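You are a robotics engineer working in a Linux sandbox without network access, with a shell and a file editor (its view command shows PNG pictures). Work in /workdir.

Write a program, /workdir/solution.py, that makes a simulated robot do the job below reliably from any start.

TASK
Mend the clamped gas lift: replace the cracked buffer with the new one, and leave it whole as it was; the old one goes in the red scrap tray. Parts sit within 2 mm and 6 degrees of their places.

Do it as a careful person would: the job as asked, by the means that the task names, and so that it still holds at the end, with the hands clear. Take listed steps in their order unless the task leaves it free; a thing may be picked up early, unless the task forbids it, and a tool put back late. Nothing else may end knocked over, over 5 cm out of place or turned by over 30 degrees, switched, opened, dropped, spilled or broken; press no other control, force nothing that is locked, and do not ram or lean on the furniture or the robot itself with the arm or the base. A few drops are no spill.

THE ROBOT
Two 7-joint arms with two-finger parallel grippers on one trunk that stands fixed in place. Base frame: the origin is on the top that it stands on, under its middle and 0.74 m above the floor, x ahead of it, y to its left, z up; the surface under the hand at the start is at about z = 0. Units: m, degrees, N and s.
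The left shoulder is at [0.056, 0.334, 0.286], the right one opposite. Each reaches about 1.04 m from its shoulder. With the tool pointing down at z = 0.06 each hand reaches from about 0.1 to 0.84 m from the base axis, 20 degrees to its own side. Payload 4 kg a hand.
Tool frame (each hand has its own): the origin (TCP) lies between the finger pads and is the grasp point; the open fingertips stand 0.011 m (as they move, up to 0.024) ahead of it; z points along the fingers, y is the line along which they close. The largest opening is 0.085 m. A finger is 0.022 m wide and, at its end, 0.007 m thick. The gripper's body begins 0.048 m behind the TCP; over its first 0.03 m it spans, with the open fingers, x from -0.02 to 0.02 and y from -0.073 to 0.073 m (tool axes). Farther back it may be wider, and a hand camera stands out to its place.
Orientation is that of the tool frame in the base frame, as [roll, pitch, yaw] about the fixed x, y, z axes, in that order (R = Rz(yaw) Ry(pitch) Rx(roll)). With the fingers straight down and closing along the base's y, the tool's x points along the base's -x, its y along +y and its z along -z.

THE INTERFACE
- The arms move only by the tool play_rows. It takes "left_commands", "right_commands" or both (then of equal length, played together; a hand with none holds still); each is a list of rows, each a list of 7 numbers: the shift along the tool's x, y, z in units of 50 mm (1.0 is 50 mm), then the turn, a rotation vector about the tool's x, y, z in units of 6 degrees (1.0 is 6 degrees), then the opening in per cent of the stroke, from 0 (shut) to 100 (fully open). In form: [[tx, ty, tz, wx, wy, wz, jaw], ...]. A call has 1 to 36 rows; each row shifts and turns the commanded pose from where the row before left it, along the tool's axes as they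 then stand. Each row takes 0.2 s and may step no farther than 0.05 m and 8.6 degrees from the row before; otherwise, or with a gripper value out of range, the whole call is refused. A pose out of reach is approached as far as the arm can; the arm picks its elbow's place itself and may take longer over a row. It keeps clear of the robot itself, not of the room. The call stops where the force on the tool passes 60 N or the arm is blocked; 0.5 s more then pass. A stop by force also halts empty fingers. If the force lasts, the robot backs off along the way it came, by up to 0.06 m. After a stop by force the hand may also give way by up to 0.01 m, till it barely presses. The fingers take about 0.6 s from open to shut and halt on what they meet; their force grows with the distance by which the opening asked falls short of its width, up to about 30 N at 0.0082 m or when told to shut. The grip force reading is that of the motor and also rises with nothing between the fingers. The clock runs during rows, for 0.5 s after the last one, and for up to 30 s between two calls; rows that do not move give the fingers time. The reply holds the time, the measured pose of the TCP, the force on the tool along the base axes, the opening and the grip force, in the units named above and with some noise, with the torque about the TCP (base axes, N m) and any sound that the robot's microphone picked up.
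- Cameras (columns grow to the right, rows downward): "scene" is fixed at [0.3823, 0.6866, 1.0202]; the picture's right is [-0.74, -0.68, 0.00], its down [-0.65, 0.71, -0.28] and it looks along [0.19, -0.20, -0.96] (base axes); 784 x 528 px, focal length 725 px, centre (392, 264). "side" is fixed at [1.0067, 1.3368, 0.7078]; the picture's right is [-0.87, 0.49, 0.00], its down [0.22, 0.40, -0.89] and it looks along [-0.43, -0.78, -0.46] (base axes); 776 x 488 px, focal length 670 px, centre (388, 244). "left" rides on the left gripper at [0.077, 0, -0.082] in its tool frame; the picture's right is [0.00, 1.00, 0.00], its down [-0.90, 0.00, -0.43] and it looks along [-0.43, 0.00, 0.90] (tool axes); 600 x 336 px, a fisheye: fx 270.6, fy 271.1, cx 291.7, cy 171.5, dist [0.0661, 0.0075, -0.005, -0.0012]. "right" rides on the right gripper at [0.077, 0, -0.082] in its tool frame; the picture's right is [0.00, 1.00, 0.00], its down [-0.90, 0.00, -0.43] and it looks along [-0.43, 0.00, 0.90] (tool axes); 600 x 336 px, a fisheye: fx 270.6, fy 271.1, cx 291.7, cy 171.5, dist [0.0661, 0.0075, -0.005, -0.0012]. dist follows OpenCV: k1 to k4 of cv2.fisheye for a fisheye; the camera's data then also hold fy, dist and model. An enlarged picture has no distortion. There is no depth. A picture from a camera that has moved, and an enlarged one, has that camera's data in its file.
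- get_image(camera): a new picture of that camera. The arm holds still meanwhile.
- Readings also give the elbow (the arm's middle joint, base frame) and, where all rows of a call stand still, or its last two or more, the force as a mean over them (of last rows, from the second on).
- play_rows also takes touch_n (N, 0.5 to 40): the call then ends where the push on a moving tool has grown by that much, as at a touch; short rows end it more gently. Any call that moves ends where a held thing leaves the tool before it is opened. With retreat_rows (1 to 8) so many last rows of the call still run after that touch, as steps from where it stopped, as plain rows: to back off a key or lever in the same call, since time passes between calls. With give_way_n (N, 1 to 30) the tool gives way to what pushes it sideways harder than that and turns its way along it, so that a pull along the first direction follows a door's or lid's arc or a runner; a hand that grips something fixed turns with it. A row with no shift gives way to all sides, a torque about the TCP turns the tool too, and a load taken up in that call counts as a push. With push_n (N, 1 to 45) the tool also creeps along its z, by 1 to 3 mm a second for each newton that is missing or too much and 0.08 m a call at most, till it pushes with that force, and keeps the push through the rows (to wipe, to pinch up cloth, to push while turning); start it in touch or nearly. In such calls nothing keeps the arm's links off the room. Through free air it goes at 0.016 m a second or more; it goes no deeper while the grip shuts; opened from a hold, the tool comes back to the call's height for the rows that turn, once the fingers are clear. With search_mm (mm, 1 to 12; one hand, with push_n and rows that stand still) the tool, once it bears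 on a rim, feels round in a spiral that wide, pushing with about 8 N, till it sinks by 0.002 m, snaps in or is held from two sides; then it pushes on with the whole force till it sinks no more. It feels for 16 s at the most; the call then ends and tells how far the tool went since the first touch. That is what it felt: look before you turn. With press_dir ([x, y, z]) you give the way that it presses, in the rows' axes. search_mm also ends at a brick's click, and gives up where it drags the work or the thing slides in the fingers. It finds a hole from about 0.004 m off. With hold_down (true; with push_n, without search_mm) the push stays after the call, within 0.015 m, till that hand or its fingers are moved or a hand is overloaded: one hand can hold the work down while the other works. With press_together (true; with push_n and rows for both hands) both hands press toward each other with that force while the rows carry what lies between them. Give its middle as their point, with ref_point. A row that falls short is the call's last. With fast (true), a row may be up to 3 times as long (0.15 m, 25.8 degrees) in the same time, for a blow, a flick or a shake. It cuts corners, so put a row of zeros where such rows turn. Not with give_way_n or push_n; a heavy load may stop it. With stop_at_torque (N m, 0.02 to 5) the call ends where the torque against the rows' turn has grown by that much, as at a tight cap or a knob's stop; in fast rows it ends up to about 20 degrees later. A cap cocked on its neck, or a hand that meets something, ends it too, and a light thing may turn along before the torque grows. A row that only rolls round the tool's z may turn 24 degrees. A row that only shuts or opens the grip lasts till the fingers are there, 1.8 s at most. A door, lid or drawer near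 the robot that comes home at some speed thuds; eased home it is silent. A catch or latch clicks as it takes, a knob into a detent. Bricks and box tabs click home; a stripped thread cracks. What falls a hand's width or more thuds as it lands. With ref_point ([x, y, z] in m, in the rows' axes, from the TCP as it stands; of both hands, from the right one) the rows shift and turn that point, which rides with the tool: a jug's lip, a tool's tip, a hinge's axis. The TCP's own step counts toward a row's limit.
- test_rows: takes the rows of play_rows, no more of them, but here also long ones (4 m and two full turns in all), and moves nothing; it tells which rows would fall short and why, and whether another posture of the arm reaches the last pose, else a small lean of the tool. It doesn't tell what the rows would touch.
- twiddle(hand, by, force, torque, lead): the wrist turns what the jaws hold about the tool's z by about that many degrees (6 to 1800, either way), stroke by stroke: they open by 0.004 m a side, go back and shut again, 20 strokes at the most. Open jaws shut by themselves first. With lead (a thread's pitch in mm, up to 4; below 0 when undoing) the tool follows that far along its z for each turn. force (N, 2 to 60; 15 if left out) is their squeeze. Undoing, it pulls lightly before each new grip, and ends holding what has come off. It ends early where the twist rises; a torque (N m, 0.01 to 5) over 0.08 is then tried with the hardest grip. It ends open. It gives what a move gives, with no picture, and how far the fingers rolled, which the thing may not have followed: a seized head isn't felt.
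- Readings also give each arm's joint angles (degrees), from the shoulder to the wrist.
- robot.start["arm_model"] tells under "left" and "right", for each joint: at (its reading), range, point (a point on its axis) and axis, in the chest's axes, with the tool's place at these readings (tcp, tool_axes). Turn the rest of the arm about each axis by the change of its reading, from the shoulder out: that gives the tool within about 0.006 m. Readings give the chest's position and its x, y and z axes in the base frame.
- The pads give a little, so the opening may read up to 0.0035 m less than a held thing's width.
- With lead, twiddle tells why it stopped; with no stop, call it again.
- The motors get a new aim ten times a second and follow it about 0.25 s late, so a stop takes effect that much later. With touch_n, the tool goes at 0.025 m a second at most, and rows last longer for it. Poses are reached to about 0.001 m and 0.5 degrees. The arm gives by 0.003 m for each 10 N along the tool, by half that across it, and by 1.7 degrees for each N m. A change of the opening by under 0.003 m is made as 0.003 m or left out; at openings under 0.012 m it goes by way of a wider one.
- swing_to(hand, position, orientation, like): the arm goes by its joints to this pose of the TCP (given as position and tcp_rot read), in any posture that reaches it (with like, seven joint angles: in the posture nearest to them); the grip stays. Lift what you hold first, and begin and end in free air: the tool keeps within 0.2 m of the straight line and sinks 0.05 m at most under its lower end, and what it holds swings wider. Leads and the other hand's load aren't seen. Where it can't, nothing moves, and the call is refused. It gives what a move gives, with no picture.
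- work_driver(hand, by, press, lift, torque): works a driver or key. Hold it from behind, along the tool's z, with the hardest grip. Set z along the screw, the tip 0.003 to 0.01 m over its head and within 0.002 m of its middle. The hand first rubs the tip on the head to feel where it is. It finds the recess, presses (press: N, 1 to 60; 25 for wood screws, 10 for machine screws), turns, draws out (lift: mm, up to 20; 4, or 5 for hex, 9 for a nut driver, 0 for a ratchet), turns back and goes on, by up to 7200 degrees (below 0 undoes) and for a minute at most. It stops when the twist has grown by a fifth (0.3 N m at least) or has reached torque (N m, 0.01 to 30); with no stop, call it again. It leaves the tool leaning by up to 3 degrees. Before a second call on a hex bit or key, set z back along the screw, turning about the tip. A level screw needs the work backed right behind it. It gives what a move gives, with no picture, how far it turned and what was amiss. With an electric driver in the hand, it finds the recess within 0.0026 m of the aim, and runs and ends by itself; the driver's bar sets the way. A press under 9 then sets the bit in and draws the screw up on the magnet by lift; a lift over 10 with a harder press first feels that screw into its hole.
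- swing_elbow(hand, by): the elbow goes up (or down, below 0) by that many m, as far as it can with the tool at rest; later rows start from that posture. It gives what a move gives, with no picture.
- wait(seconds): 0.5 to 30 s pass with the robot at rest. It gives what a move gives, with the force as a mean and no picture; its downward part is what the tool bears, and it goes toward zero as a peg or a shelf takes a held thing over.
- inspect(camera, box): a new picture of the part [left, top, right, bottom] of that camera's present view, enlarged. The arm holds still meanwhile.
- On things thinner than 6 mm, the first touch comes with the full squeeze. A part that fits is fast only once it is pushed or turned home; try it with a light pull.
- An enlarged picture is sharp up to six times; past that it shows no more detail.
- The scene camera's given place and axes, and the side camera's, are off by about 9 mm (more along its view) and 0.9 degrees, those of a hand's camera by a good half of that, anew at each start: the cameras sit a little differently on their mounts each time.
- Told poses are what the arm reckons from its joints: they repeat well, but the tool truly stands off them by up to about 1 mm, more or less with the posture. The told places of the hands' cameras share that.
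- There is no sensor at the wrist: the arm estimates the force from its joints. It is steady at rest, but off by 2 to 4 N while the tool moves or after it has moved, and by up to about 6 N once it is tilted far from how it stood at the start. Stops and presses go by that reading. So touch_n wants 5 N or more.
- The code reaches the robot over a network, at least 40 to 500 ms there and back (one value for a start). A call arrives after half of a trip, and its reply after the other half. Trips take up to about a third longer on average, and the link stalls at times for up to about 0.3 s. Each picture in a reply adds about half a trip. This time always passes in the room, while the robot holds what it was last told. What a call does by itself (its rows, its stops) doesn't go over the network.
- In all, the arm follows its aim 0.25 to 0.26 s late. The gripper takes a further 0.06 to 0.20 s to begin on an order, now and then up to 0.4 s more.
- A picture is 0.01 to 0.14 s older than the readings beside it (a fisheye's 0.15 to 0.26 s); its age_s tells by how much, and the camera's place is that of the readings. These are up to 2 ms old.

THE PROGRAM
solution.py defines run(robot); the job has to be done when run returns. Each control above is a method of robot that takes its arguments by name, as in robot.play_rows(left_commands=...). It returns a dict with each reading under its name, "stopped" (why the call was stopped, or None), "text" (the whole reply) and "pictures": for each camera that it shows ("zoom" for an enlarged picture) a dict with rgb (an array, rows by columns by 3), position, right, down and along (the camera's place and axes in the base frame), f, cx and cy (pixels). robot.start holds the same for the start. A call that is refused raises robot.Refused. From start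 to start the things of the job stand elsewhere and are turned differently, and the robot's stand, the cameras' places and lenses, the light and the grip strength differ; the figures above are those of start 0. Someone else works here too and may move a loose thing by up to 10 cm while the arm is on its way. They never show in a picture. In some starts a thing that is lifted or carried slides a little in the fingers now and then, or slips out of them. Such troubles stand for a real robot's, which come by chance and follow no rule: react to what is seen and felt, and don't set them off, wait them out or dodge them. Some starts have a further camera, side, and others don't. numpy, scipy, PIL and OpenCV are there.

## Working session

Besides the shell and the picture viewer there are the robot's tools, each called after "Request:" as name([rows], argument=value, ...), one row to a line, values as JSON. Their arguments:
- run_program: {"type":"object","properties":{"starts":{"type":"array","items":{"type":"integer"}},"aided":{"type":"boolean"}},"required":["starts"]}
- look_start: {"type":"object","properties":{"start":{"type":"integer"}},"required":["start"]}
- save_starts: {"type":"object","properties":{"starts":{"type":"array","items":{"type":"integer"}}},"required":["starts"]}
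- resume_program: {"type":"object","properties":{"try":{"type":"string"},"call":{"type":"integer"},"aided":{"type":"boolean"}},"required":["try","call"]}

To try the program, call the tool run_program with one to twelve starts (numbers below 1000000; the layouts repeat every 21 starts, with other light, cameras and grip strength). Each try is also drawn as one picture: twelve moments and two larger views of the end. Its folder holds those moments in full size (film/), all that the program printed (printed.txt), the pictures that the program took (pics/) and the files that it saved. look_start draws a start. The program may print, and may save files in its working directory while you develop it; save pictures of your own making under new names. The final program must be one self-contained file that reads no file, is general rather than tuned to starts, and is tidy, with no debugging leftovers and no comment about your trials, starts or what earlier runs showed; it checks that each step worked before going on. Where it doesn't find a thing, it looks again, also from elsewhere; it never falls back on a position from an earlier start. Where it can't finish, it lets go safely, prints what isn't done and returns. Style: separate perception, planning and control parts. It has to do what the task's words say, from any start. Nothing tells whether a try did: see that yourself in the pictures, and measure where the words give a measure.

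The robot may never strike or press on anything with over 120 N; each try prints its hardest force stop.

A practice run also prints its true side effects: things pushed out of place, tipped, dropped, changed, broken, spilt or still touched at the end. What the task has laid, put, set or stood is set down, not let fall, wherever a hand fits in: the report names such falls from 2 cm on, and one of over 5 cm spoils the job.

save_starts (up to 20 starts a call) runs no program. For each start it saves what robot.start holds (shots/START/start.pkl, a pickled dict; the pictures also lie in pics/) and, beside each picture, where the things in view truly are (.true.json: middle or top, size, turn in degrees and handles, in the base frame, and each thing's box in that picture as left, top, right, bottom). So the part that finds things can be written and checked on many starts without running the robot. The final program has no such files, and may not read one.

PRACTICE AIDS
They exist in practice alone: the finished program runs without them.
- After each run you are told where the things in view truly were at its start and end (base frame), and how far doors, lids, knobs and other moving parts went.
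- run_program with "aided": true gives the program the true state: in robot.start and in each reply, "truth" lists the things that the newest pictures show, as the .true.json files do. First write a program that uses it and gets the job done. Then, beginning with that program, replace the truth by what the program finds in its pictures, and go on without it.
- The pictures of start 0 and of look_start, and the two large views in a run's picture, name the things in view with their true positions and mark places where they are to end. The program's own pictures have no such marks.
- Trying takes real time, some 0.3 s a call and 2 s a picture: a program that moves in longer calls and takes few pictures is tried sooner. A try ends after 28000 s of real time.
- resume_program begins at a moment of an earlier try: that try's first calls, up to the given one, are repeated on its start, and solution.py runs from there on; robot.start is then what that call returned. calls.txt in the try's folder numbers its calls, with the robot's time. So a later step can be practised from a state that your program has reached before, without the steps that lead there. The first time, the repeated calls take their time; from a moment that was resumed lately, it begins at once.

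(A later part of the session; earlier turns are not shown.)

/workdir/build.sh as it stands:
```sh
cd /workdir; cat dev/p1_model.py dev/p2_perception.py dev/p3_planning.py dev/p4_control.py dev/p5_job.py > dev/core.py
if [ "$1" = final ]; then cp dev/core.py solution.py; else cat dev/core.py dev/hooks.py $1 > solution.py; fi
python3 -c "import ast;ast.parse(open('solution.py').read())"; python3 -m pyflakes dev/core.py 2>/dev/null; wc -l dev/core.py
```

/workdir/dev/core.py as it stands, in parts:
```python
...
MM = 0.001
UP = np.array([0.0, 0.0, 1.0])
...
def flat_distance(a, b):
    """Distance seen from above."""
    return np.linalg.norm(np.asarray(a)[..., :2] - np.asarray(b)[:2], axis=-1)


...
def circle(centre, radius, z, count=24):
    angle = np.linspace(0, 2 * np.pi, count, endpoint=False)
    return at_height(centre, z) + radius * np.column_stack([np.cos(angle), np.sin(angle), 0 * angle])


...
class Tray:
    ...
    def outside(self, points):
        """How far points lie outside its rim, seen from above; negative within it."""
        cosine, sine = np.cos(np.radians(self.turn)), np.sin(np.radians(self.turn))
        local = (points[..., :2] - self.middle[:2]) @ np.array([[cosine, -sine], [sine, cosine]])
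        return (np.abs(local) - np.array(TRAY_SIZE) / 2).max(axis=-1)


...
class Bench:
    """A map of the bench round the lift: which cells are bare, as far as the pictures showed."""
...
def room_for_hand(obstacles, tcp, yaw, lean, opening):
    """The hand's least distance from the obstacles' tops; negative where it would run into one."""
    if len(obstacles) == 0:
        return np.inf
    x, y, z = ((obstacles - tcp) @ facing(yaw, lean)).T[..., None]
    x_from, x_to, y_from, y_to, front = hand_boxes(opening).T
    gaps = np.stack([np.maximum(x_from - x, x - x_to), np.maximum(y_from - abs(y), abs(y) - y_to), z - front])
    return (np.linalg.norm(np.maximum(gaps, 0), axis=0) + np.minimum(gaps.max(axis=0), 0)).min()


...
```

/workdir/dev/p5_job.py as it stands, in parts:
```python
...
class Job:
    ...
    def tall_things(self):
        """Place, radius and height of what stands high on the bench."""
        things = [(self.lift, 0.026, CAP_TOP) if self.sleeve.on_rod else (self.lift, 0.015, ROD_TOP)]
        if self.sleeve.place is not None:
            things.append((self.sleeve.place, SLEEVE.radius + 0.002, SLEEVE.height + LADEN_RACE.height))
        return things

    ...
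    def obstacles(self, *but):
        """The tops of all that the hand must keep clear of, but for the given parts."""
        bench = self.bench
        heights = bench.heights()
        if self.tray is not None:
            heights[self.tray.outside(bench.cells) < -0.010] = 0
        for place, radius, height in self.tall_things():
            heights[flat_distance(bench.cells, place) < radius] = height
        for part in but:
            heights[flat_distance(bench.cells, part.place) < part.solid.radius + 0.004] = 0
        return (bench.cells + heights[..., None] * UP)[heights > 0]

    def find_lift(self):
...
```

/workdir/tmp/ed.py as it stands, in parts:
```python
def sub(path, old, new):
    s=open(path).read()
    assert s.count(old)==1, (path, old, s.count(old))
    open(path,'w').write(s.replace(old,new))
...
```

```bash
cd /workdir; sed -n 278,335p dev/p5_job.py; cat dev/p4_control.py
```

```text
        """Grip the topmost part and draw it off the rod."""
        arm, yaw = self.arm, easy_yaw(self.lift)
        grasp = planned_grasp(part, part.pinch, part.lean)
        tcp = grasp.tcp_for(self.seat_of(part), yaw)
        self.travel(tcp, yaw, grasp.lean, part.opening)
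        arm.settle(tcp, [1.2 * MM, 1.2 * MM, 0.7 * MM])
        self.close_on(part, grasp)
        if part is self.upper_race:
            arm.rise(tcp[2] + ROD_TOP - 0.003 - part.seat, step=0.006)
            if self.fits_on_seats(self.cage)[0] < SEATED_FIT:
                arm.lower(tcp[2] + MM)
                raise Setback(f"the {self.cage.name} clings to the {part.name}")
        arm.rise(self.travel_height(), step=0.006)
        part.on_rod = False

    def pull_cap(self, attempt):
        """Pull the cap off. The hand leans out and the elbow goes aside, where the arm is strongest."""
        arm, heading = self.arm, bearing(self.lift)
        grasp, yaw = planned_grasp(self.cap, 0.0007, 38 if attempt else 30), heading - 36
        tcp = grasp.tcp_for(self.lift + self.cap.seat * UP, yaw)
        self.travel(tcp, yaw, grasp.lean, self.cap.opening)
        arm.swing(tcp, yaw, grasp.lean, [-42 - heading, 60, -75, 82, 55, 50, -165])
        arm.settle(tcp, [1.2 * MM, 1.2 * MM, 0.7 * MM])
        self.close_on(self.cap, grasp)
        arm.move(arm.aim + 0.045 * UP, step=0.002)
        if arm.position[2] < tcp[2] + 0.02:
            arm.move(arm.position)
            self.let_go()
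            raise Setback("the cap doesn't come off")
        self.cap.on_rod = self.cap_is_fast = False
        self.grasp = grasp.limited(0, CAP_LEAN)
        arm.go(arm.aim, lean=CAP_LEAN)
        arm.regain_posture()

    def hover(self, place, yaw):
        """Take the held part to just above a place, and look how it lies in the fingers."""
        arm, part = self.arm, self.held
        self.travel(self.grasp.tcp_for(place, yaw), yaw, self.grasp.lean)
        arm.go(self.grasp.tcp_for(place, yaw) + (0.036 + self.grasp.overhang(part)) * UP, rest=2)
        self.check_grasp()
        if abs(self.grasp.lean - arm.lean) > 10:
            raise Setback(f"the {part.name} has turned in the fingers")

    def set_down(self, place):
        """Lower the held part on the place below until it rests, or the fingertips do, and let go."""
        arm, part, grasp = self.arm, self.held, self.grasp
        tcp = grasp.tcp_for(place, arm.yaw)
        rest = max(tcp[2], self.floor_at(place) + grasp.finger_depth(part))
        arm.go(tcp + (0.026 + grasp.overhang(part)) * UP, lean=grasp.lean)
        for depth in (2 * MM,) if part.thin else (2 * MM, 5 * MM, 8 * MM):
            if arm.lower(rest - depth, step=0.005, touch_n=14) > MM:
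                break
        if arm.position[2] > tcp[2] + grasp.overhang(part) + 0.007:
            raise Setback(f"something is in the way under the {part.name}")
        part.place = place
        self.let_go()
        self.bench.mark(place, part.solid.radius + MM, bare=False)
        arm.rise(rest + 0.03, step=0.015)
# =============================================================================
# Control: the left arm, its fingers and its camera
# =============================================================================

class Dropped(Setback):
    """The load has left the fingers."""


class Arm:
    """Moves the left hand and keeps account of the pose that it is told to hold."""

    def __init__(self, robot):
        self.robot = robot
        self.reply = robot.start
        self.lens = robot.start["pictures"]["left"]
        self.opening = min(self.width, FULL_OPENING)
        self.load_width = None
        self._aim_where_it_is()

    @property
    def position(self):
        return np.array(self.reply["left_position"], float)

    @property
    def axes(self):
        return Rotation.from_euler("xyz", self.reply["left_tcp_rot"], degrees=True).as_matrix()

    @property
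    def width(self):
        return self.reply["left_gripper_width"]

    @property
    def loaded(self):
        return self.load_width is not None

    @property
    def push(self):
        """How hard the hand presses down."""
        return self.reply["left_force"][2]

    def heard(self, *sounds):
        lines = [line for line in self.reply["text"].splitlines() if line.startswith("heard")]
        return any(sound in line for sound in sounds for line in lines)

    def _aim_where_it_is(self):
        self.aim, self.aim_axes, self.drift = self.position, self.axes, np.zeros(3)
        across, fingers = self.aim_axes[:, 1], self.aim_axes[:, 2]
        yaw = np.degrees(np.arctan2(-across[0], across[1]))
        wound = bearing(self.aim) - 176 - self.reply["left_joint angles"][6]
        self.yaw = yaw + 360 * round((wound - yaw) / 360)
        self.lean = np.degrees(np.arcsin(fingers @ np.cross(across, UP)))

    def _play(self, rows, **options):
        """Play rows; tells whether they ran to their end."""
        for first in range(0, len(rows), 36):
            self.reply = self.robot.play_rows(left_commands=rows[first:first + 36], **options)
            if self.reply["stopped"]:
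                self._aim_where_it_is()
            if self.loaded and (not self.grips(self.load_width) or "left the tool" in (self.reply["stopped"] or "")):
                self.load_width = None
                raise Dropped("it left the fingers")
            if self.reply["stopped"]:
                return False
        return True

    def _row(self, shift=(0, 0, 0), turn=(0, 0, 0)):
        return [*(float(s) / 0.05 for s in shift), *(float(t) / 6 for t in turn), 100 * self.opening / FULL_OPENING]

    def move(self, position=None, yaw=None, lean=None, opening=None, step=0.04, rest=0, **options):
        """Move the aim along a straight line; tells whether nothing stopped it."""
        position = self.aim if position is None else np.array(position, float)
        start = np.array([self.yaw, self.lean])
        end = np.array([self.yaw if yaw is None else yaw, self.lean if lean is None else lean])
        self.opening = self.opening if opening is None else float(opening)
        mismatch = np.degrees(Rotation.from_matrix(self.aim_axes.T @ facing(*start)).magnitude())
        count = int(np.ceil(max(np.linalg.norm(position - self.aim) / step, np.linalg.norm(end - start) / 7, 1)))
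        targets = [facing(*start)] * int(mismatch > 1) + [facing(*angles) for angles in
                                                       np.linspace(start, end, count + 1)[1:]]
        rows, shift = [], (position - self.aim - self.drift) / len(targets)
        for target in targets:
            turn = Rotation.from_matrix(self.aim_axes.T @ target).as_rotvec(degrees=True)
            turn *= min(1, 8.4 / max(np.linalg.norm(turn), 1e-9))
            rows.append(self._row(self.aim_axes.T @ shift, turn))
            self.aim_axes = self.aim_axes @ Rotation.from_rotvec(turn, degrees=True).as_matrix()
        self.aim, self.drift, (self.yaw, self.lean) = position, np.zeros(3), end
        return self._play(rows + [self._row()] * rest, **options)

    def go(self, position, yaw=None, lean=None, opening=None, step=0.04, rest=0):
        """Move through free air and make sure of arriving. The next move makes up for half of what is left."""
        position = np.array(position, float)
        yaw, lean = self.yaw if yaw is None else yaw, self.lean if lean is None else lean
        for _ in range(3):
            if not self.move(position, yaw, lean, opening, step, rest):
                raise Setback("the arm was stopped on its way")
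            askew = Rotation.from_matrix(self.aim_axes.T @ self.axes).as_rotvec(degrees=True)
            if np.linalg.norm(self.position - position) < 3 * MM and np.linalg.norm(askew) < 0.8:
                self.drift = (self.position - position) / 2
                self.aim_axes = self.aim_axes @ Rotation.from_rotvec(askew / 2, degrees=True).as_matrix()
                return
            self._play([self._row()] * 2)
            self._aim_where_it_is()
        raise Setback("the arm doesn't get to where it should")

    def rise(self, z, step=0.04):
        """Go straight up to this height, or as near it as the arm reaches."""
        if self.aim[2] < z - MM:
            self.go(within_reach(at_height(self.aim, z), self.yaw, self.lean), step=step)

    def settle(self, target, tolerance):
        """Come down on a point until it is met within `tolerance`, per axis. Tells what error is left."""
        self.go(target + 0.007 * UP, step=0.006)
        allowance = -0.6 * self.drift
        for attempt in range(5):
            if attempt:
                self.move(target + allowance + 0.005 * UP, step=0.005)
            self.move(target + allowance, step=0.003, rest=1)
            error = target - self.position
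            if (np.abs(error) < tolerance).all():
                break
            allowance += np.clip(0.7 * error, -1.5 * MM, 1.5 * MM)
        return error

    def lower(self, z, step=0.004, **options):
        """Aim straight down for this height. Tells how far above it the hand stays."""
        self.move(at_height(self.aim, z), step=step, rest=1, **options)
        return self.position[2] - z

    def get_past(self, z, probe):
        """Aim gently `probe` below a height at which the load may catch; tells whether it got past."""
        if self.position[2] > z + 0.008:
            self.lower(z + 0.003, step=0.006)
        self.lower(z - probe, step=0.002)
        return self.position[2] < z - 1.3 * MM

    def feel_height(self, expected):
        """The TCP's height where the hand, coming down, rests lightly on something near `expected`."""
        for z in expected + np.arange(3, -12, -3) * MM:
            if self.lower(z, step=0.003) > 2.2 * MM:
                return self.position[2]
        raise Setback("the fingers feel nothing where they should")

    def grips(self, width):
        """Whether the fingers bear on something of about this width."""
        least = max(0.65 * width, self.opening + 0.7 * MM)
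        return least < self.width < width + 0.6 * MM and self.reply["left_grasp_force"] > 1.2

    def grip(self, width, opening):
        """Close to this opening; tells whether something of that width is held."""
        self.opening = opening
        self._play([self._row()] * 6)
        self.load_width = width if self.grips(width) else None
        return self.loaded

    def release(self, opening):
        self.load_width = None
        self.opening = float(opening)
        self._play([self._row()] * 3)

    def swing(self, position, yaw, lean, joints):
        """Rise, and go over a position in the posture nearest to these joint angles."""
        z = self.aim[2] + SWING_SAG
        if not self.move(within_reach(at_height(self.aim, z), self.yaw, self.lean), step=0.02):
            raise Setback("the arm was stopped on its way")
        position = within_reach(at_height(position, z), yaw, lean)
        angles = Rotation.from_matrix(facing(yaw, lean)).as_euler("xyz", degrees=True)
        try:
            self.reply = self.robot.swing_to(hand="left", position=[float(v) for v in position],
                                             orientation=[float(v) for v in angles],
                                             like=[float(v) for v in joints])
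        except self.robot.Refused as refusal:
            raise Setback("the arm can't change its posture here") from refusal
        if self.reply["stopped"]:
            self._aim_where_it_is()
            raise Setback("the arm was stopped while changing its posture")
        self.aim, self.aim_axes, self.drift = position, facing(yaw, lean), np.zeros(3)
        self.yaw, self.lean = yaw, lean

    def regain_posture(self):
        """Bring elbow and wrist back to the middle of their ranges if they have strayed."""
        joints = self.reply["left_joint angles"]
        if abs(joints[2]) > 30 or joints[3] < 12 or abs(joints[4]) > 80 or joints[5] > 110:
            heading, yaw = bearing(self.aim), easy_yaw(self.aim)
            self.swing(self.aim, yaw, self.lean, [-heading, 45, 0, 70, 0, 65, heading - 176 - yaw])

    def wide_shot(self):
        return Shot(self.robot.get_image(camera="left")["pictures"]["left"], self.position)

    def close_shot(self, mount, points):
        """An enlarged picture that takes in these points."""
        view = View(self.lens, self.position + self.axes @ mount.offset, self.axes @ mount.axes)
        pixels = view.project(points)
        side = np.clip(np.ptp(pixels, axis=0).max(), 100, view.size.min() - 2)
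        corner = np.clip((pixels.min(axis=0) + pixels.max(axis=0) - side) / 2, 0, view.size - side - 1)
        box = [int(v) for v in (*corner, *(corner + side))]
        return Shot(self.robot.inspect(camera="left", box=box)["pictures"]["zoom"], self.position)
```

```bash
cd /workdir; cat dev/p2_perception.py; cat dev/hooks.py; cat tmp/ed.py; cat ov.sh tmp/f.sh
```

```text
# =============================================================================
# Perception: cameras, edge fitting, colour search and the map of the bench
# =============================================================================

GOOD_FIT = 0.36
SEATED_FIT = 0.3
GOOD_MATCH = 0.25


def tones(rgb):
    """Colour as log(red / green), log(blue / green) and log(green), so that light only adds to it."""
    logs = np.log(rgb.astype(np.float32) + 8)
    return np.stack([logs[..., 0] - logs[..., 1], logs[..., 2] - logs[..., 1], logs[..., 1]], axis=-1)


def likeness(seen, tone):
    """From 1 to 0: how near the tones `seen` are to `tone`, both taken against the bench's."""
    spread = max(0.12, 0.33 * np.hypot(tone[0], tone[1]))
    return np.exp(-0.5 * (((seen - tone) / [spread, spread, 0.55]) ** 2).sum(axis=-1))


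def sample(image, pixels):
    """The image at these (column, row) positions; zero outside it."""
    grid = np.asarray(pixels, np.float32).reshape(-1, pixels.shape[-2], 2)
    return cv2.remap(image, grid, None, cv2.INTER_LINEAR).reshape(*pixels.shape[:-1], -1)


def picture_axes(picture):
    return np.column_stack([picture["right"], picture["down"], picture["along"]])


class View:
    """A picture with the pose of its camera."""

    def __init__(self, picture, position=None, axes=None):
        self.rgb = np.ascontiguousarray(picture["rgb"])
        self.position = np.array(picture["position"], float) if position is None else position
        self.axes = picture_axes(picture) if axes is None else axes
        self.focal = np.array([picture["f"], picture.get("fy", picture["f"])], float)
        self.centre = np.array([picture["cx"], picture["cy"]], float)
        self.fisheye = np.array(picture["dist"], float) if picture.get("model") == "fisheye" else None
        self.size = np.array(self.rgb.shape[1::-1])
        self._edges = {}

    def project(self, points):
        local = (np.asarray(points) - self.position) @ self.axes
        if self.fisheye is None:
            return local[..., :2] / np.maximum(local[..., 2:], 1e-4) * self.focal + self.centre
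        radius = np.maximum(np.linalg.norm(local[..., :2], axis=-1, keepdims=True), 1e-9)
        angle = np.arctan2(radius, local[..., 2:])
        bent = angle * np.polyval([*self.fisheye[::-1], 1], np.minimum(angle, 1.4) ** 2)
        return local[..., :2] * bent / radius * self.focal + self.centre

    def point_at(self, pixel, z):
        """The point at height z that shows at this pixel."""
        ray = (pixel - self.centre) / self.focal
        if self.fisheye is not None:
            ray = cv2.fisheye.undistortPoints(ray.reshape(1, 1, 2), np.eye(3), self.fisheye)[0, 0]
        ray = self.axes @ [*ray, 1]
        return self.position + ray * (z - self.position[2]) / ray[2]

    def contains(self, pixels):
        return ((pixels > 2) & (pixels < self.size - 3)).all(axis=-1)

    def pixels_per_m(self, point):
        return self.focal[0] / np.linalg.norm(point - self.position)

    def tones_at(self, points):
        return tones(sample(cv2.GaussianBlur(self.rgb, (0, 0), 0.7), self.project(points)))

    def edge_field(self, blur):
        """Per pixel, the edge's strength (0 to 1) times the cosine and sine of twice its normal's angle."""
        blur = round(blur, 1)
        if blur not in self._edges:
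            logs = cv2.GaussianBlur(np.log(self.rgb.astype(np.float32) + 20), (0, 0), blur)
            dx = cv2.Sobel(logs, -1, 1, 0, scale=0.31 * blur)
            dy = cv2.Sobel(logs, -1, 0, 1, scale=0.31 * blur)
            xx, yy, xy = (np.einsum("ijk,ijk->ij", a, b) for a, b in ((dx, dx), (dy, dy), (dx, dy)))
            contrast = np.sqrt(xx + yy) + 1e-6
            self._edges[blur] = np.dstack([xx - yy, 2 * xy]) / (contrast * (contrast + 0.15))[..., None]
        return self._edges[blur]


@dataclass
class Shot:
    """A picture of the hand's camera and where the TCP was meanwhile."""

    picture: dict
    tcp: np.ndarray


class Mount:
    """Where the camera sits on the hand."""

    OFFSET = np.array([0.077, 0.0, -0.0815])
    AXES = np.array([[0, 1, 0], [-0.9028, 0, -0.4301], [-0.4301, 0, 0.9028]]).T

    def __init__(self, shift=np.zeros(3), twist=np.zeros(3)):
        self.offset, self.twist = self.OFFSET + shift, twist
        self.axes = self.AXES @ Rotation.from_rotvec(twist).as_matrix()

    def tool_axes(self, shot):
        return picture_axes(shot.picture) @ self.AXES.T

    def view(self, shot, tool=None):
        tool = self.tool_axes(shot) if tool is None else tool
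        return View(shot.picture, shot.tcp + tool @ self.offset, tool @ self.axes)

    def clear_sight(self, shot, points, margin):
        """Which points show ahead of the fingers and of a load that stands `margin` out from their middle."""
        sight = (points - shot.tcp) @ self.tool_axes(shot) - self.offset
        return sight[..., 0] * (0.028 - self.offset[2]) > (margin - self.offset[0]) * sight[..., 2]


def expected_edges(view, solid, origin, axes, spacing):
    """A solid's edge points that show in the view, from its origin, and their directions as in `edge_field`."""
    points, tangents = solid.edges(np.linalg.solve(axes, view.position - origin), spacing)
    points, tangents = points @ axes.T, tangents @ axes.T
    pixels = view.project(origin + points)
    along = view.project(origin + points + 0.1 * MM * tangents) - pixels
    angle = 2 * np.arctan2(along[:, 1], along[:, 0])
    inside = view.contains(pixels)
    return points[inside], -np.column_stack([np.cos(angle), np.sin(angle)])[inside]


def edge_scores(view, origins, points, directions, step):
    """For origins that lie about `step` apart, how well the picture shows the edge points from each."""
    nearest = (origins.mean(axis=0) + points)[points[:, 2].argmax()]
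    field = view.edge_field(max(1.0, 0.6 * step * view.pixels_per_m(nearest)))
    found = sample(field, view.project(origins[:, None] + points))
    return np.maximum((found * directions).sum(axis=-1), 0).mean(axis=-1)


def fit_solid(view, solid, guess, reach, depth=0.0, axes=np.eye(3)):
    """Lay a solid's edges on those of the picture, within `reach` sideways and `depth` in height.

    Returns the solid's origin and the fit's score, from 0 to 1.
    """
    origin, score = np.array(guess, float), 0.0
    top = axes @ UP * solid.height
    step = max(reach / 14, 0.3 * MM)
    across, deep = int(np.ceil(reach / step)), int(np.ceil(depth / step / 4))
    for _ in range(25):
        points, directions = expected_edges(view, solid, origin, axes, max(MM, 2 * step))
        if len(points) < 20:
            return origin, 0.0
        sight = origin + top - view.position
        steps = np.mgrid[-across:across + 1, -across:across + 1, -deep:deep + 1].reshape(3, -1).T
        trials = origin + step * (steps * [1, 1, 0] + 4 * steps[:, 2:] * sight / sight[2])
        scores = edge_scores(view, trials, points, directions, step)
        best = scores.argmax()
        origin, score = trials[best], float(scores[best])
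        if across > 2 or np.abs(steps[best]).max() < 2:
            if step < 0.06 * MM:
                break
            step *= 0.55
        across, deep = 2, 2 * min(deep, 1)
    return origin, score


def fit_grasp(mount, shot, part, grasp, opening):
    """How the part lies in the fingers, found from how it lay before. Returns that and the fit's score."""
    tool, solid = facing(0, grasp.lean), part.solid
    view = mount.view(Shot(shot.picture, np.zeros(3)), tool)
    pivot = UP * max(part.pinch, 0)
    squash = np.diag([1, (opening + 0.3 * MM) / part.width if part.soft else 1, 1])

    def tilted(tilt):
        return Rotation.from_euler("y", grasp.slant + tilt, degrees=True).as_matrix() @ squash

    def fit(tilt, middle, reach):
        axes = tilted(tilt)
        depth = 0 if part.soft else reach  # a squashed part's size tells little of its distance
        origin, score = fit_solid(view, solid, middle - axes @ pivot, reach, depth, axes)
        return score, tilt, origin + axes @ pivot, origin

    def search(tilt, middle):
        axes = tilted(tilt)
        trials = middle + np.mgrid[-14:15, 0:1, -24:25].reshape(3, -1).T * MM
        trials = trials[(trials - pivot)[:, 2] + solid.height > -grasp.finger_depth(part)]
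        edges = expected_edges(view, solid, middle - axes @ pivot, axes, 2 * MM)
        return fit(tilt, trials[edge_scores(view, trials - axes @ pivot, *edges, MM).argmax()], 2 * MM)

    def merit(trial):
        return trial[0] - (0.015 if part.thin else 0.006) * min(abs(trial[1]), 6)

    def refine(trial):
        for step in (3.0, 3.0, 1.5, 0.7, 0.3):
            trial = max([trial] + [fit(trial[1] + turn, trial[2], 0.9 * MM) for turn in (-step, step)], key=merit)
        return trial

    before = tool @ grasp.origin + tilted(0) @ pivot
    best = refine(fit(0.0, before, 2 * MM))
    if best[0] < 1.3 * GOOD_FIT:
        trials = sorted((search(tilt, before) for tilt in np.arange(-32.0, 33, 4)), key=merit)
        slid = max(map(refine, trials[-3:]), key=merit)
        best = slid if merit(slid) > merit(best) + 0.04 else best
    score, tilt, _, origin = best
    return Grasp(tool.T @ origin * [1, 0, 1], grasp.lean + tilt, grasp.slant), score


def calibrate(shots, solid, origin):
    """The camera's mount and the solid's place from shots all round it; its height is taken as given.

    Returns those and the largest misfit of a shot.
    """
    unknown = np.r_[np.zeros(6), origin[:2]]
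    mark = UP * (solid.height - 0.02)

    def seen_from(shot, values):
        view = Mount(values[:3], values[3:6]).view(shot)
        return view.axes.T @ (at_height(values[6:], origin[2]) + mark - view.position)

    def misfits(values, sights):
        errors = np.array([seen_from(shot, values) for shot in shots]) - sights
        rays = sights / np.linalg.norm(sights, axis=1)[:, None]
        return errors - 0.8 * rays * (errors * rays).sum(axis=1)[:, None]

    def residuals(values, sights):
        return np.r_[misfits(values, sights).ravel() / (0.2 * MM), values[:3] / (5 * MM), values[3:6] / 0.008]

    for reach in (18 * MM, 3 * MM, 1 * MM):
        views = [Mount(unknown[:3], unknown[3:6]).view(shot) for shot in shots]
        fits = [fit_solid(view, solid, at_height(unknown[6:], origin[2]), reach, reach)[0] for view in views]
        sights = np.array([view.axes.T @ (fit + mark - view.position) for view, fit in zip(views, fits)])
        unknown = least_squares(residuals, unknown, args=(sights,), x_scale=MM, loss="soft_l1", f_scale=2).x
    worst = np.linalg.norm(misfits(unknown, sights), axis=1).max()
    return Mount(unknown[:3], unknown[3:6]), at_height(unknown[6:], origin[2]), worst


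def spot_lift(view):
    """Rough places of what looks like a red cap on a black sleeve, the likeliest first."""
    picture = tones(cv2.GaussianBlur(view.rgb, (0, 0), 0.7))
    usual = np.median(picture.reshape(-1, 3), axis=0)
    red = (picture[..., 0] - usual[0] > 0.55).astype(np.uint8)
    count, _, stats, centres = cv2.connectedComponentsWithStats(red)
    found = []
    for i in range(1, count):
        top = view.point_at(centres[i], CAP_TOP - 0.012)
        size = np.sqrt(stats[i, cv2.CC_STAT_AREA] * 4 / np.pi) / view.pixels_per_m(top)
        if top[2] > view.position[2] or not 0.016 < size < 0.040 or flat_distance(top, SHOULDER) > 0.85:
            continue
        sleeve = np.vstack([circle(top, 0.020, 0.145)] + [circle(top, 0.01, z, 6) for z in (0.05, 0.07, 0.09)])
        dark = np.mean(view.tones_at(sleeve)[:, 2] < usual[2] - 0.3)
        if dark > 0.7:
            found.append((dark, at_height(top, 0.0)))
    return [place for _, place in sorted(found, key=lambda item: -item[0])]


class Bench:
    """A map of the bench round the lift: which cells are bare, as far as the pictures showed."""

    CELL = 0.002
    LOW = 0.035   # what isn't bare is taken to be this high
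    SLOPE = 1.5   # wide areas that aren't bench may rise this steeply, as the leaflet does

    def __init__(self, lift):
        offsets = np.mgrid[-250:150, -250:150].transpose(1, 2, 0) * self.CELL
        self.cells = np.dstack([offsets + lift[:2], np.full(offsets.shape[:2], lift[2])])
        self.bare = np.zeros(offsets.shape[:2], bool)
        self.z = lift[2]
        self.tone = None

    def shadow(self, eye, place, radius, height):
        """The cells that an upright cylinder covers or hides from `eye`."""
        hidden = np.zeros_like(self.bare)
        for z in np.linspace(0, height, 2 + int(height / 0.02)):
            scale = (eye[2] - self.z) / (eye[2] - self.z - z)
            hidden |= flat_distance(self.cells, eye[:2] + (place[:2] - eye[:2]) * scale) < radius * scale
        return hidden

    def learn_tone(self, view, seen):
        """Take the bench's colour from the blue that fills much of a view."""
        colours = view.tones_at(self.cells)[seen]
        blueness = colours[:, 1] - colours[:, 0]
        self.tone = np.median(colours[blueness > np.percentile(blueness, 85) - 0.06], axis=0)

    def update(self, view, seen):
        """Enter a view. A steep look overrules what was known; a slanting one can only show cells bare."""
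        colours = view.tones_at(self.cells) - self.tone
        red, blue, light = np.moveaxis(colours, -1, 0)
        bare = (np.hypot(red, blue) < 0.13) & (np.abs(blue - red) < 0.1) & (np.abs(light) < 0.7)
        bare = cv2.medianBlur(bare.astype(np.uint8), 3).astype(bool)
        steep = flat_distance(self.cells, view.position) < 0.62 * (view.position[2] - self.z)
        self.bare[seen & steep] = False
        self.bare |= bare & seen

    def mark(self, place, radius, bare):
        self.bare[flat_distance(self.cells, place) < radius] = bare

    def distance_from(self, cells):
        return cv2.distanceTransform((~cells).astype(np.uint8), cv2.DIST_L2, 5) * self.CELL

    def beyond(self):
        """The wide areas that aren't bench: the floor, the leaflet and what wasn't seen."""
        return self.distance_from(self.distance_from(self.bare) > 0.07) < 0.07

    def lies_beyond(self, points):
        rows, columns = np.round((points - self.cells[0, 0])[:, :2] / self.CELL).astype(int).T
        return self.beyond()[rows, columns]

    def heights(self):
        return np.where(self.bare, 0.0, np.maximum(self.LOW, self.SLOPE * self.distance_from(~self.beyond())))

    def match(self, view, seen, tone, z, inside, around):
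        """For each cell, by how much more the shape `inside` has the tone at height z than its border `around`."""
        alike = likeness(view.tones_at(self.cells + z * UP) - self.tone, tone).astype(np.float32) * seen
        means, shares = [], []
        for kernel in (inside, around):
            kernel = (kernel / kernel.sum()).astype(np.float32)
            shares.append(cv2.filter2D(seen.astype(np.float32), -1, kernel, borderType=cv2.BORDER_CONSTANT))
            means.append(cv2.filter2D(alike, -1, kernel, borderType=cv2.BORDER_CONSTANT) / (shares[-1] + 1e-3))
        return (means[0] - means[1]) * np.minimum(1, np.minimum(*shares) / 0.5)

    def find_part(self, view, seen, part, level=0.0):
        """Rough places of round patches with the part's colour and size, `level` above the bench, and their scores."""
        radius, z = part.solid.radius, level + 0.8 * part.solid.height
        distance = np.hypot(*np.mgrid[-22:23, -22:23]) * self.CELL
        inside = (distance < radius - MM) & (distance > 0.35 * radius)
        around = (distance > radius + 3 * MM) & (distance < radius + 9 * MM)
        scores = self.match(view, seen, part.tone, z, inside, around)
        scores -= 0.4 * self.match(view, seen, (0, 0, 0), z, inside, around)
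        scores[self.distance_from(~self.beyond()) > 0.005] = 0
        peaks = (scores == cv2.dilate(scores, np.ones((9, 9), np.uint8))) & (scores > GOOD_MATCH)
        return list(zip(self.cells[peaks] + level * UP, scores[peaks]))

    def find_tray(self, view, seen):
        """The likeliest place of the tray and the score of that find."""
        offsets = np.mgrid[-48:49, -48:49].transpose(1, 2, 0) * self.CELL
        finds = []
        for turn in np.arange(0, 180, 10):
            out = Tray(np.zeros(3), turn).outside(offsets)
            scores = self.match(view, seen, TRAY_TONE, 0.8 * TRAY_RIM, (out < 0) & (out > -0.02),
                                (out > 0.002) & (out < 0.014))
            cell = np.unravel_index(scores.argmax(), scores.shape)
            finds.append((Tray(self.cells[cell].copy(), turn), scores[cell]))
        return max(finds, key=lambda find: find[1])




# ---- development logging (not part of the final program)
import pickle as _pk, time as _time, traceback as _tb
np.set_printoptions(suppress=True, linewidth=200, precision=1)
_S={'n':0,'job':None,'shots':[],'truth':None}
def _mm(v): return np.round(np.asarray(v)*1000,1)
def _log(*a): print(f"[{_S['n']}]",*a)
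class _Robot:
    def __init__(s,r):
        s._r=r; s.start=r.start; s.Refused=r.Refused
        if 'left' not in (s.start.get('pictures') or {}): s.start={**s.start,'pictures':r.get_image(camera='left')['pictures']}
    def __getattr__(s,name):
        f=getattr(s._r,name)
        def g(**k):
            try: r=f(**k)
            except s._r.Refused as e: _log('REFUSED',name,e); raise
            _S['n']+=1
            if r.get('truth') and r.get('pictures'): _S['truth']=r['truth']
            ex=[x[:110] for x in r['text'].split('\n') if x.startswith(('heard','stopped','row','it ','the '))] if name in('play_rows','swing_to') else []
            if ex or name=='swing_to': _log('   !',name,*ex,'p',_mm(r['left_position']),'F',r['left_force'],'w',r['left_gripper_width'],'q',np.round(r['left_joint angles']).astype(int))
            return r
        return g
def _wrap(owner,name,after=None,before=None):
    isdict=isinstance(owner,dict); f=owner[name] if isdict else getattr(owner,name)
    def g(*a,**k):
        if before: before(*a,**k)
        try: r=f(*a,**k)
        except Setback as e:
            if not getattr(e,'_l',0): e._l=1; j=_S['job']; _log('SETBACK in',name,':',e,'p',_mm(j.arm.position),'aim',_mm(j.arm.aim),'w',j.arm.width,'q',np.round(j.arm.reply['left_joint angles']).astype(int))
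            raise
        if after: after(r,*a,**k)
        return r
    if isdict: owner[name]=g
    else: setattr(owner,name,g)
def _keep(r,arm,*a):
    _S['last']=r; j=_S['job']; ok,b=cv2.imencode('.png',np.ascontiguousarray(r.picture['rgb']))
    _S['shots'].append(dict(n=_S['n'],why=[f.name for f in _tb.extract_stack() if f.name not in('g','_keep','run','<lambda>')][-4:],pic={**r.picture,'rgb':None},png=b,tcp=r.tcp,w=arm.width,held=j.held and j.held.name,grasp=j.grasp and (j.grasp.origin,j.grasp.lean),truth=_S['truth']))
_wrap(Arm,'wide_shot',_keep); _wrap(Arm,'close_shot',_keep); _wrap(Arm,'go'); _wrap(Arm,'move')
_wrap(Arm,'settle',lambda r,arm,*a:_S.__setitem__('settle',f"{_mm(r)}/{_S['n']-_S['n0']}"),lambda *a:_S.__setitem__('n0',_S['n']))
_wrap(Arm,'feel_height',lambda r,arm,e:_log('  felt',_mm(r),'exp',_mm(e),'F',arm.push))
_G=globals()
_wrap(_G,'calibrate',lambda r,*a:_log('calib',_mm(r[0].offset),np.degrees(r[0].twist).round(2),_mm(r[1]),'misfit',_mm(r[2])))
_wrap(_G,'fit_solid',lambda r,*a,**k:_S.setdefault('fits',[]).append(r))
_wrap(_G,'fit_grasp',lambda r,m,s,p,g,w:_log('  grasp',_mm(g.origin),'->',_mm(r[0].origin),'lean %.1f->%.1f score %.2f w %.1f'%(g.lean,r[0].lean,r[1],w*1000)))
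_wrap(_G,'plan_hand',lambda r,*a:_S.__setitem__('hand',r))
def _tone(j,p):
    s=_S['last']; v=j.mount.view(s); o=max(_S['fits'],key=lambda f:f[1])[0]
    return (np.median(v.tones_at(p.solid.top_face(o)),axis=0)-j.bench.tone).astype(float).round(2).tolist()
def _h(): g,y,r=_S['hand']; return 'yaw %.0f lean %.0f room %.0f'%(y,g.lean,r*1000) if g else 'unreachable'
_wrap(Job,'map_bench',lambda r,j:_log('tray',j.tray and (_mm(j.tray.middle),int(j.tray.turn)),'buffer',None if j.new_buffer.place is None else _mm(j.new_buffer.place),'tone',j.bench.tone.astype(float).round(2).tolist()))
_wrap(Bench,'find_tray',lambda r,*a:_S.__setitem__('ts',r[1]))
_wrap(Job,'find_tray',lambda r,j:_log('  tray',_mm(j.tray.middle),j.tray.turn,'%.2f'%_S['ts']))
_wrap(Bench,'find_part',lambda r,*a:_S.__setitem__('fp',(_S.get('fp','')+' / ' if len(a)>4 and a[4] else '')+' '.join('%d,%d:%.2f'%(p[0]*1000,p[1]*1000,s) for p,s in sorted(r,key=lambda x:-x[1])[:4])))
_wrap(Job,'recognise',lambda r,j,p,pl:_log('  seen',p.name,_mm(pl),'->',None if r is None else _mm(r),[round(f[1],2) for f in _S['fits']],_tone(j,p),'|',_S.pop('fp',None) or _h()),lambda *a:_S.__setitem__('fits',[]))
_wrap(Job,'fits_on_seats',lambda r,j,*ps:_log('  seat',*['%s %s %s %.2f;'%(p.name[:20],'ok' if s>SEATED_FIT else 'no' if len(ps)>1 else 'False',_mm(f[0]-j.seat_of(p))[:2],f[1]) for p,s,f in zip(ps,r,_S['fits'][-len(ps):])]))
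_wrap(Job,'is_in_tray',lambda r,j,p:_log('  intray',r,_mm(_S['fits'][-1][0]),'%.2f'%_S['fits'][-1][1]))
_wrap(Job,'close_on',lambda r,j,p,g:_log('grip',p.name,'w',_mm(j.arm.width),'ask',_mm(j.arm.opening),'g',j.arm.reply['left_grasp_force'],'z',_mm(j.arm.position[2]),'settle',_S.pop('settle','')))
_wrap(Job,'set_down',lambda r,j,pl,**k:_log('  set',_mm(pl),_h(),'q',np.round(j.arm.reply['left_joint angles']).astype(int)))
_wrap(Arm,'get_past',lambda r,a,z,s:_log('  ledge',r,_mm(a.position[2]-z),'F',a.reply['left_force'],'settle',_S.pop('settle','')) if not r or 'settle' in _S else None)
_wrap(Job,'let_go',None,lambda j:_log('  seated dz',_mm(j.arm.position+j.arm.axes@j.grasp.origin-j.seat_of(j.held)),'F',j.arm.reply['left_force']) if j.held.on_rod else None)
for _n in('park','scrap','fetch','put_on','pull_cap','take_off','check_grasp','recover','reach_round','plan_fetch','hover','confirm'): _wrap(Job,_n)
_wrap(Job,'recover',None,lambda j,p:_log('RECOVER',p.name))
_init=Job.__init__
def _i(s,r): _S['job']=s; _init(s,r)
Job.__init__=_i
_run=run
def run(robot):
    t=_time.time()
    try: _run(_Robot(robot))
    finally:
        j=_S['job']
        _pk.dump(dict(shots=_S['shots'],mount=(j.mount.offset,j.mount.twist),lift=j.lift,bare=j.bench and j.bench.bare,tone=j.bench and j.bench.tone),open('log.pkl','wb'))
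        print('calls',_S['n'],'pics',len(_S['shots']),'cpu %.0f'%_time.process_time(),'real %.0f'%(_time.time()-t))
        print(' '*2500)
def sub(path, old, new):
    s=open(path).read()
    assert s.count(old)==1, (path, old, s.count(old))
    open(path,'w').write(s.replace(old,new))
m,p,pl,c,j=['/workdir/dev/'+n for n in ('p1_model.py','p2_perception.py','p3_planning.py','p4_control.py','p5_job.py')]
h='/workdir/dev/hooks.py'
for r in runs/$1*; do echo $r; grep -E 'INJECT|SETBACK|REFUS|False|calls|Stop|could|Trace|Error' $r/printed.txt | grep -v -E 'injected|ledge False' | sed 's/ q \[.*//; s/lower race with the ball cage/PAIR/g; s/ aim \[[^]]*\]//; s/bearing r/r/g; s/ball cage/cage/g' | cut -c1-${2:-170} | head -${3:-14}; done
f () 
{ 
    grep -v '^ *$' runs/$1/printed.txt | sed 's/ q \[.*//; s/; the commanded pose is now the measured one//; s/ | [0-9]*,.*//' | cut -c1-150 | awk -F'[][]' -v a=$2 -v b=$3 '$2>=a && $2<=b'
}
```

```bash
cd /workdir; cp -r dev tmp/dev_bak5; cd tmp; cat > e1.py <<'EOF'
from ed import *
sub(j,'''        """The tops of all that the hand must keep clear of, but for the given parts."""
        bench = self.bench
        heights = bench.heights()
        if self.tray is not None:
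            heights[self.tray.outside(bench.cells) < -0.010] = 0
        for place, radius, height in self.tall_things():
            heights[flat_distance(bench.cells, place) < radius] = height
        for part in but:
            heights[flat_distance(bench.cells, part.place) < part.solid.radius + 0.004] = 0
        return (bench.cells + heights[..., None] * UP)[heights > 0]
''','''        """Points on all that the hand must keep clear of as it comes down, but for the given parts."""
        bench, walls = self.bench, []
        heights = bench.heights()
        if self.tray is not None:
            heights[self.tray.outside(bench.cells) < -0.010] = 0
        for place, radius, height in self.tall_things():
            heights[flat_distance(bench.cells, place) < radius] = height
            if all(flat_distance(place, part.place) > MM for part in but):
                walls += [circle(place, radius, bench.z + z) for z in np.arange(height, Bench.LOW, -0.01)]
        for part in but:
            heights[flat_distance(bench.cells, part.place) < part.solid.radius + 0.004] = 0
        return np.vstack([(bench.cells + heights[..., None] * UP)[heights > 0], *walls])
''')
sub(pl,'''"""The hand's least distance from the obstacles' tops; negative where it would run into one."""''','''"""The hand's least distance from the obstacles; negative where it would run into one."""''')
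EOF
python3 e1.py; cd ..; sh build.sh final; awk 'length>120{print FILENAME": "FNR": "length}' dev/p*.py
```

```text
1591 dev/core.py
dev/p5_job.py: 161: 123
dev/p5_job.py: 402: 122
```

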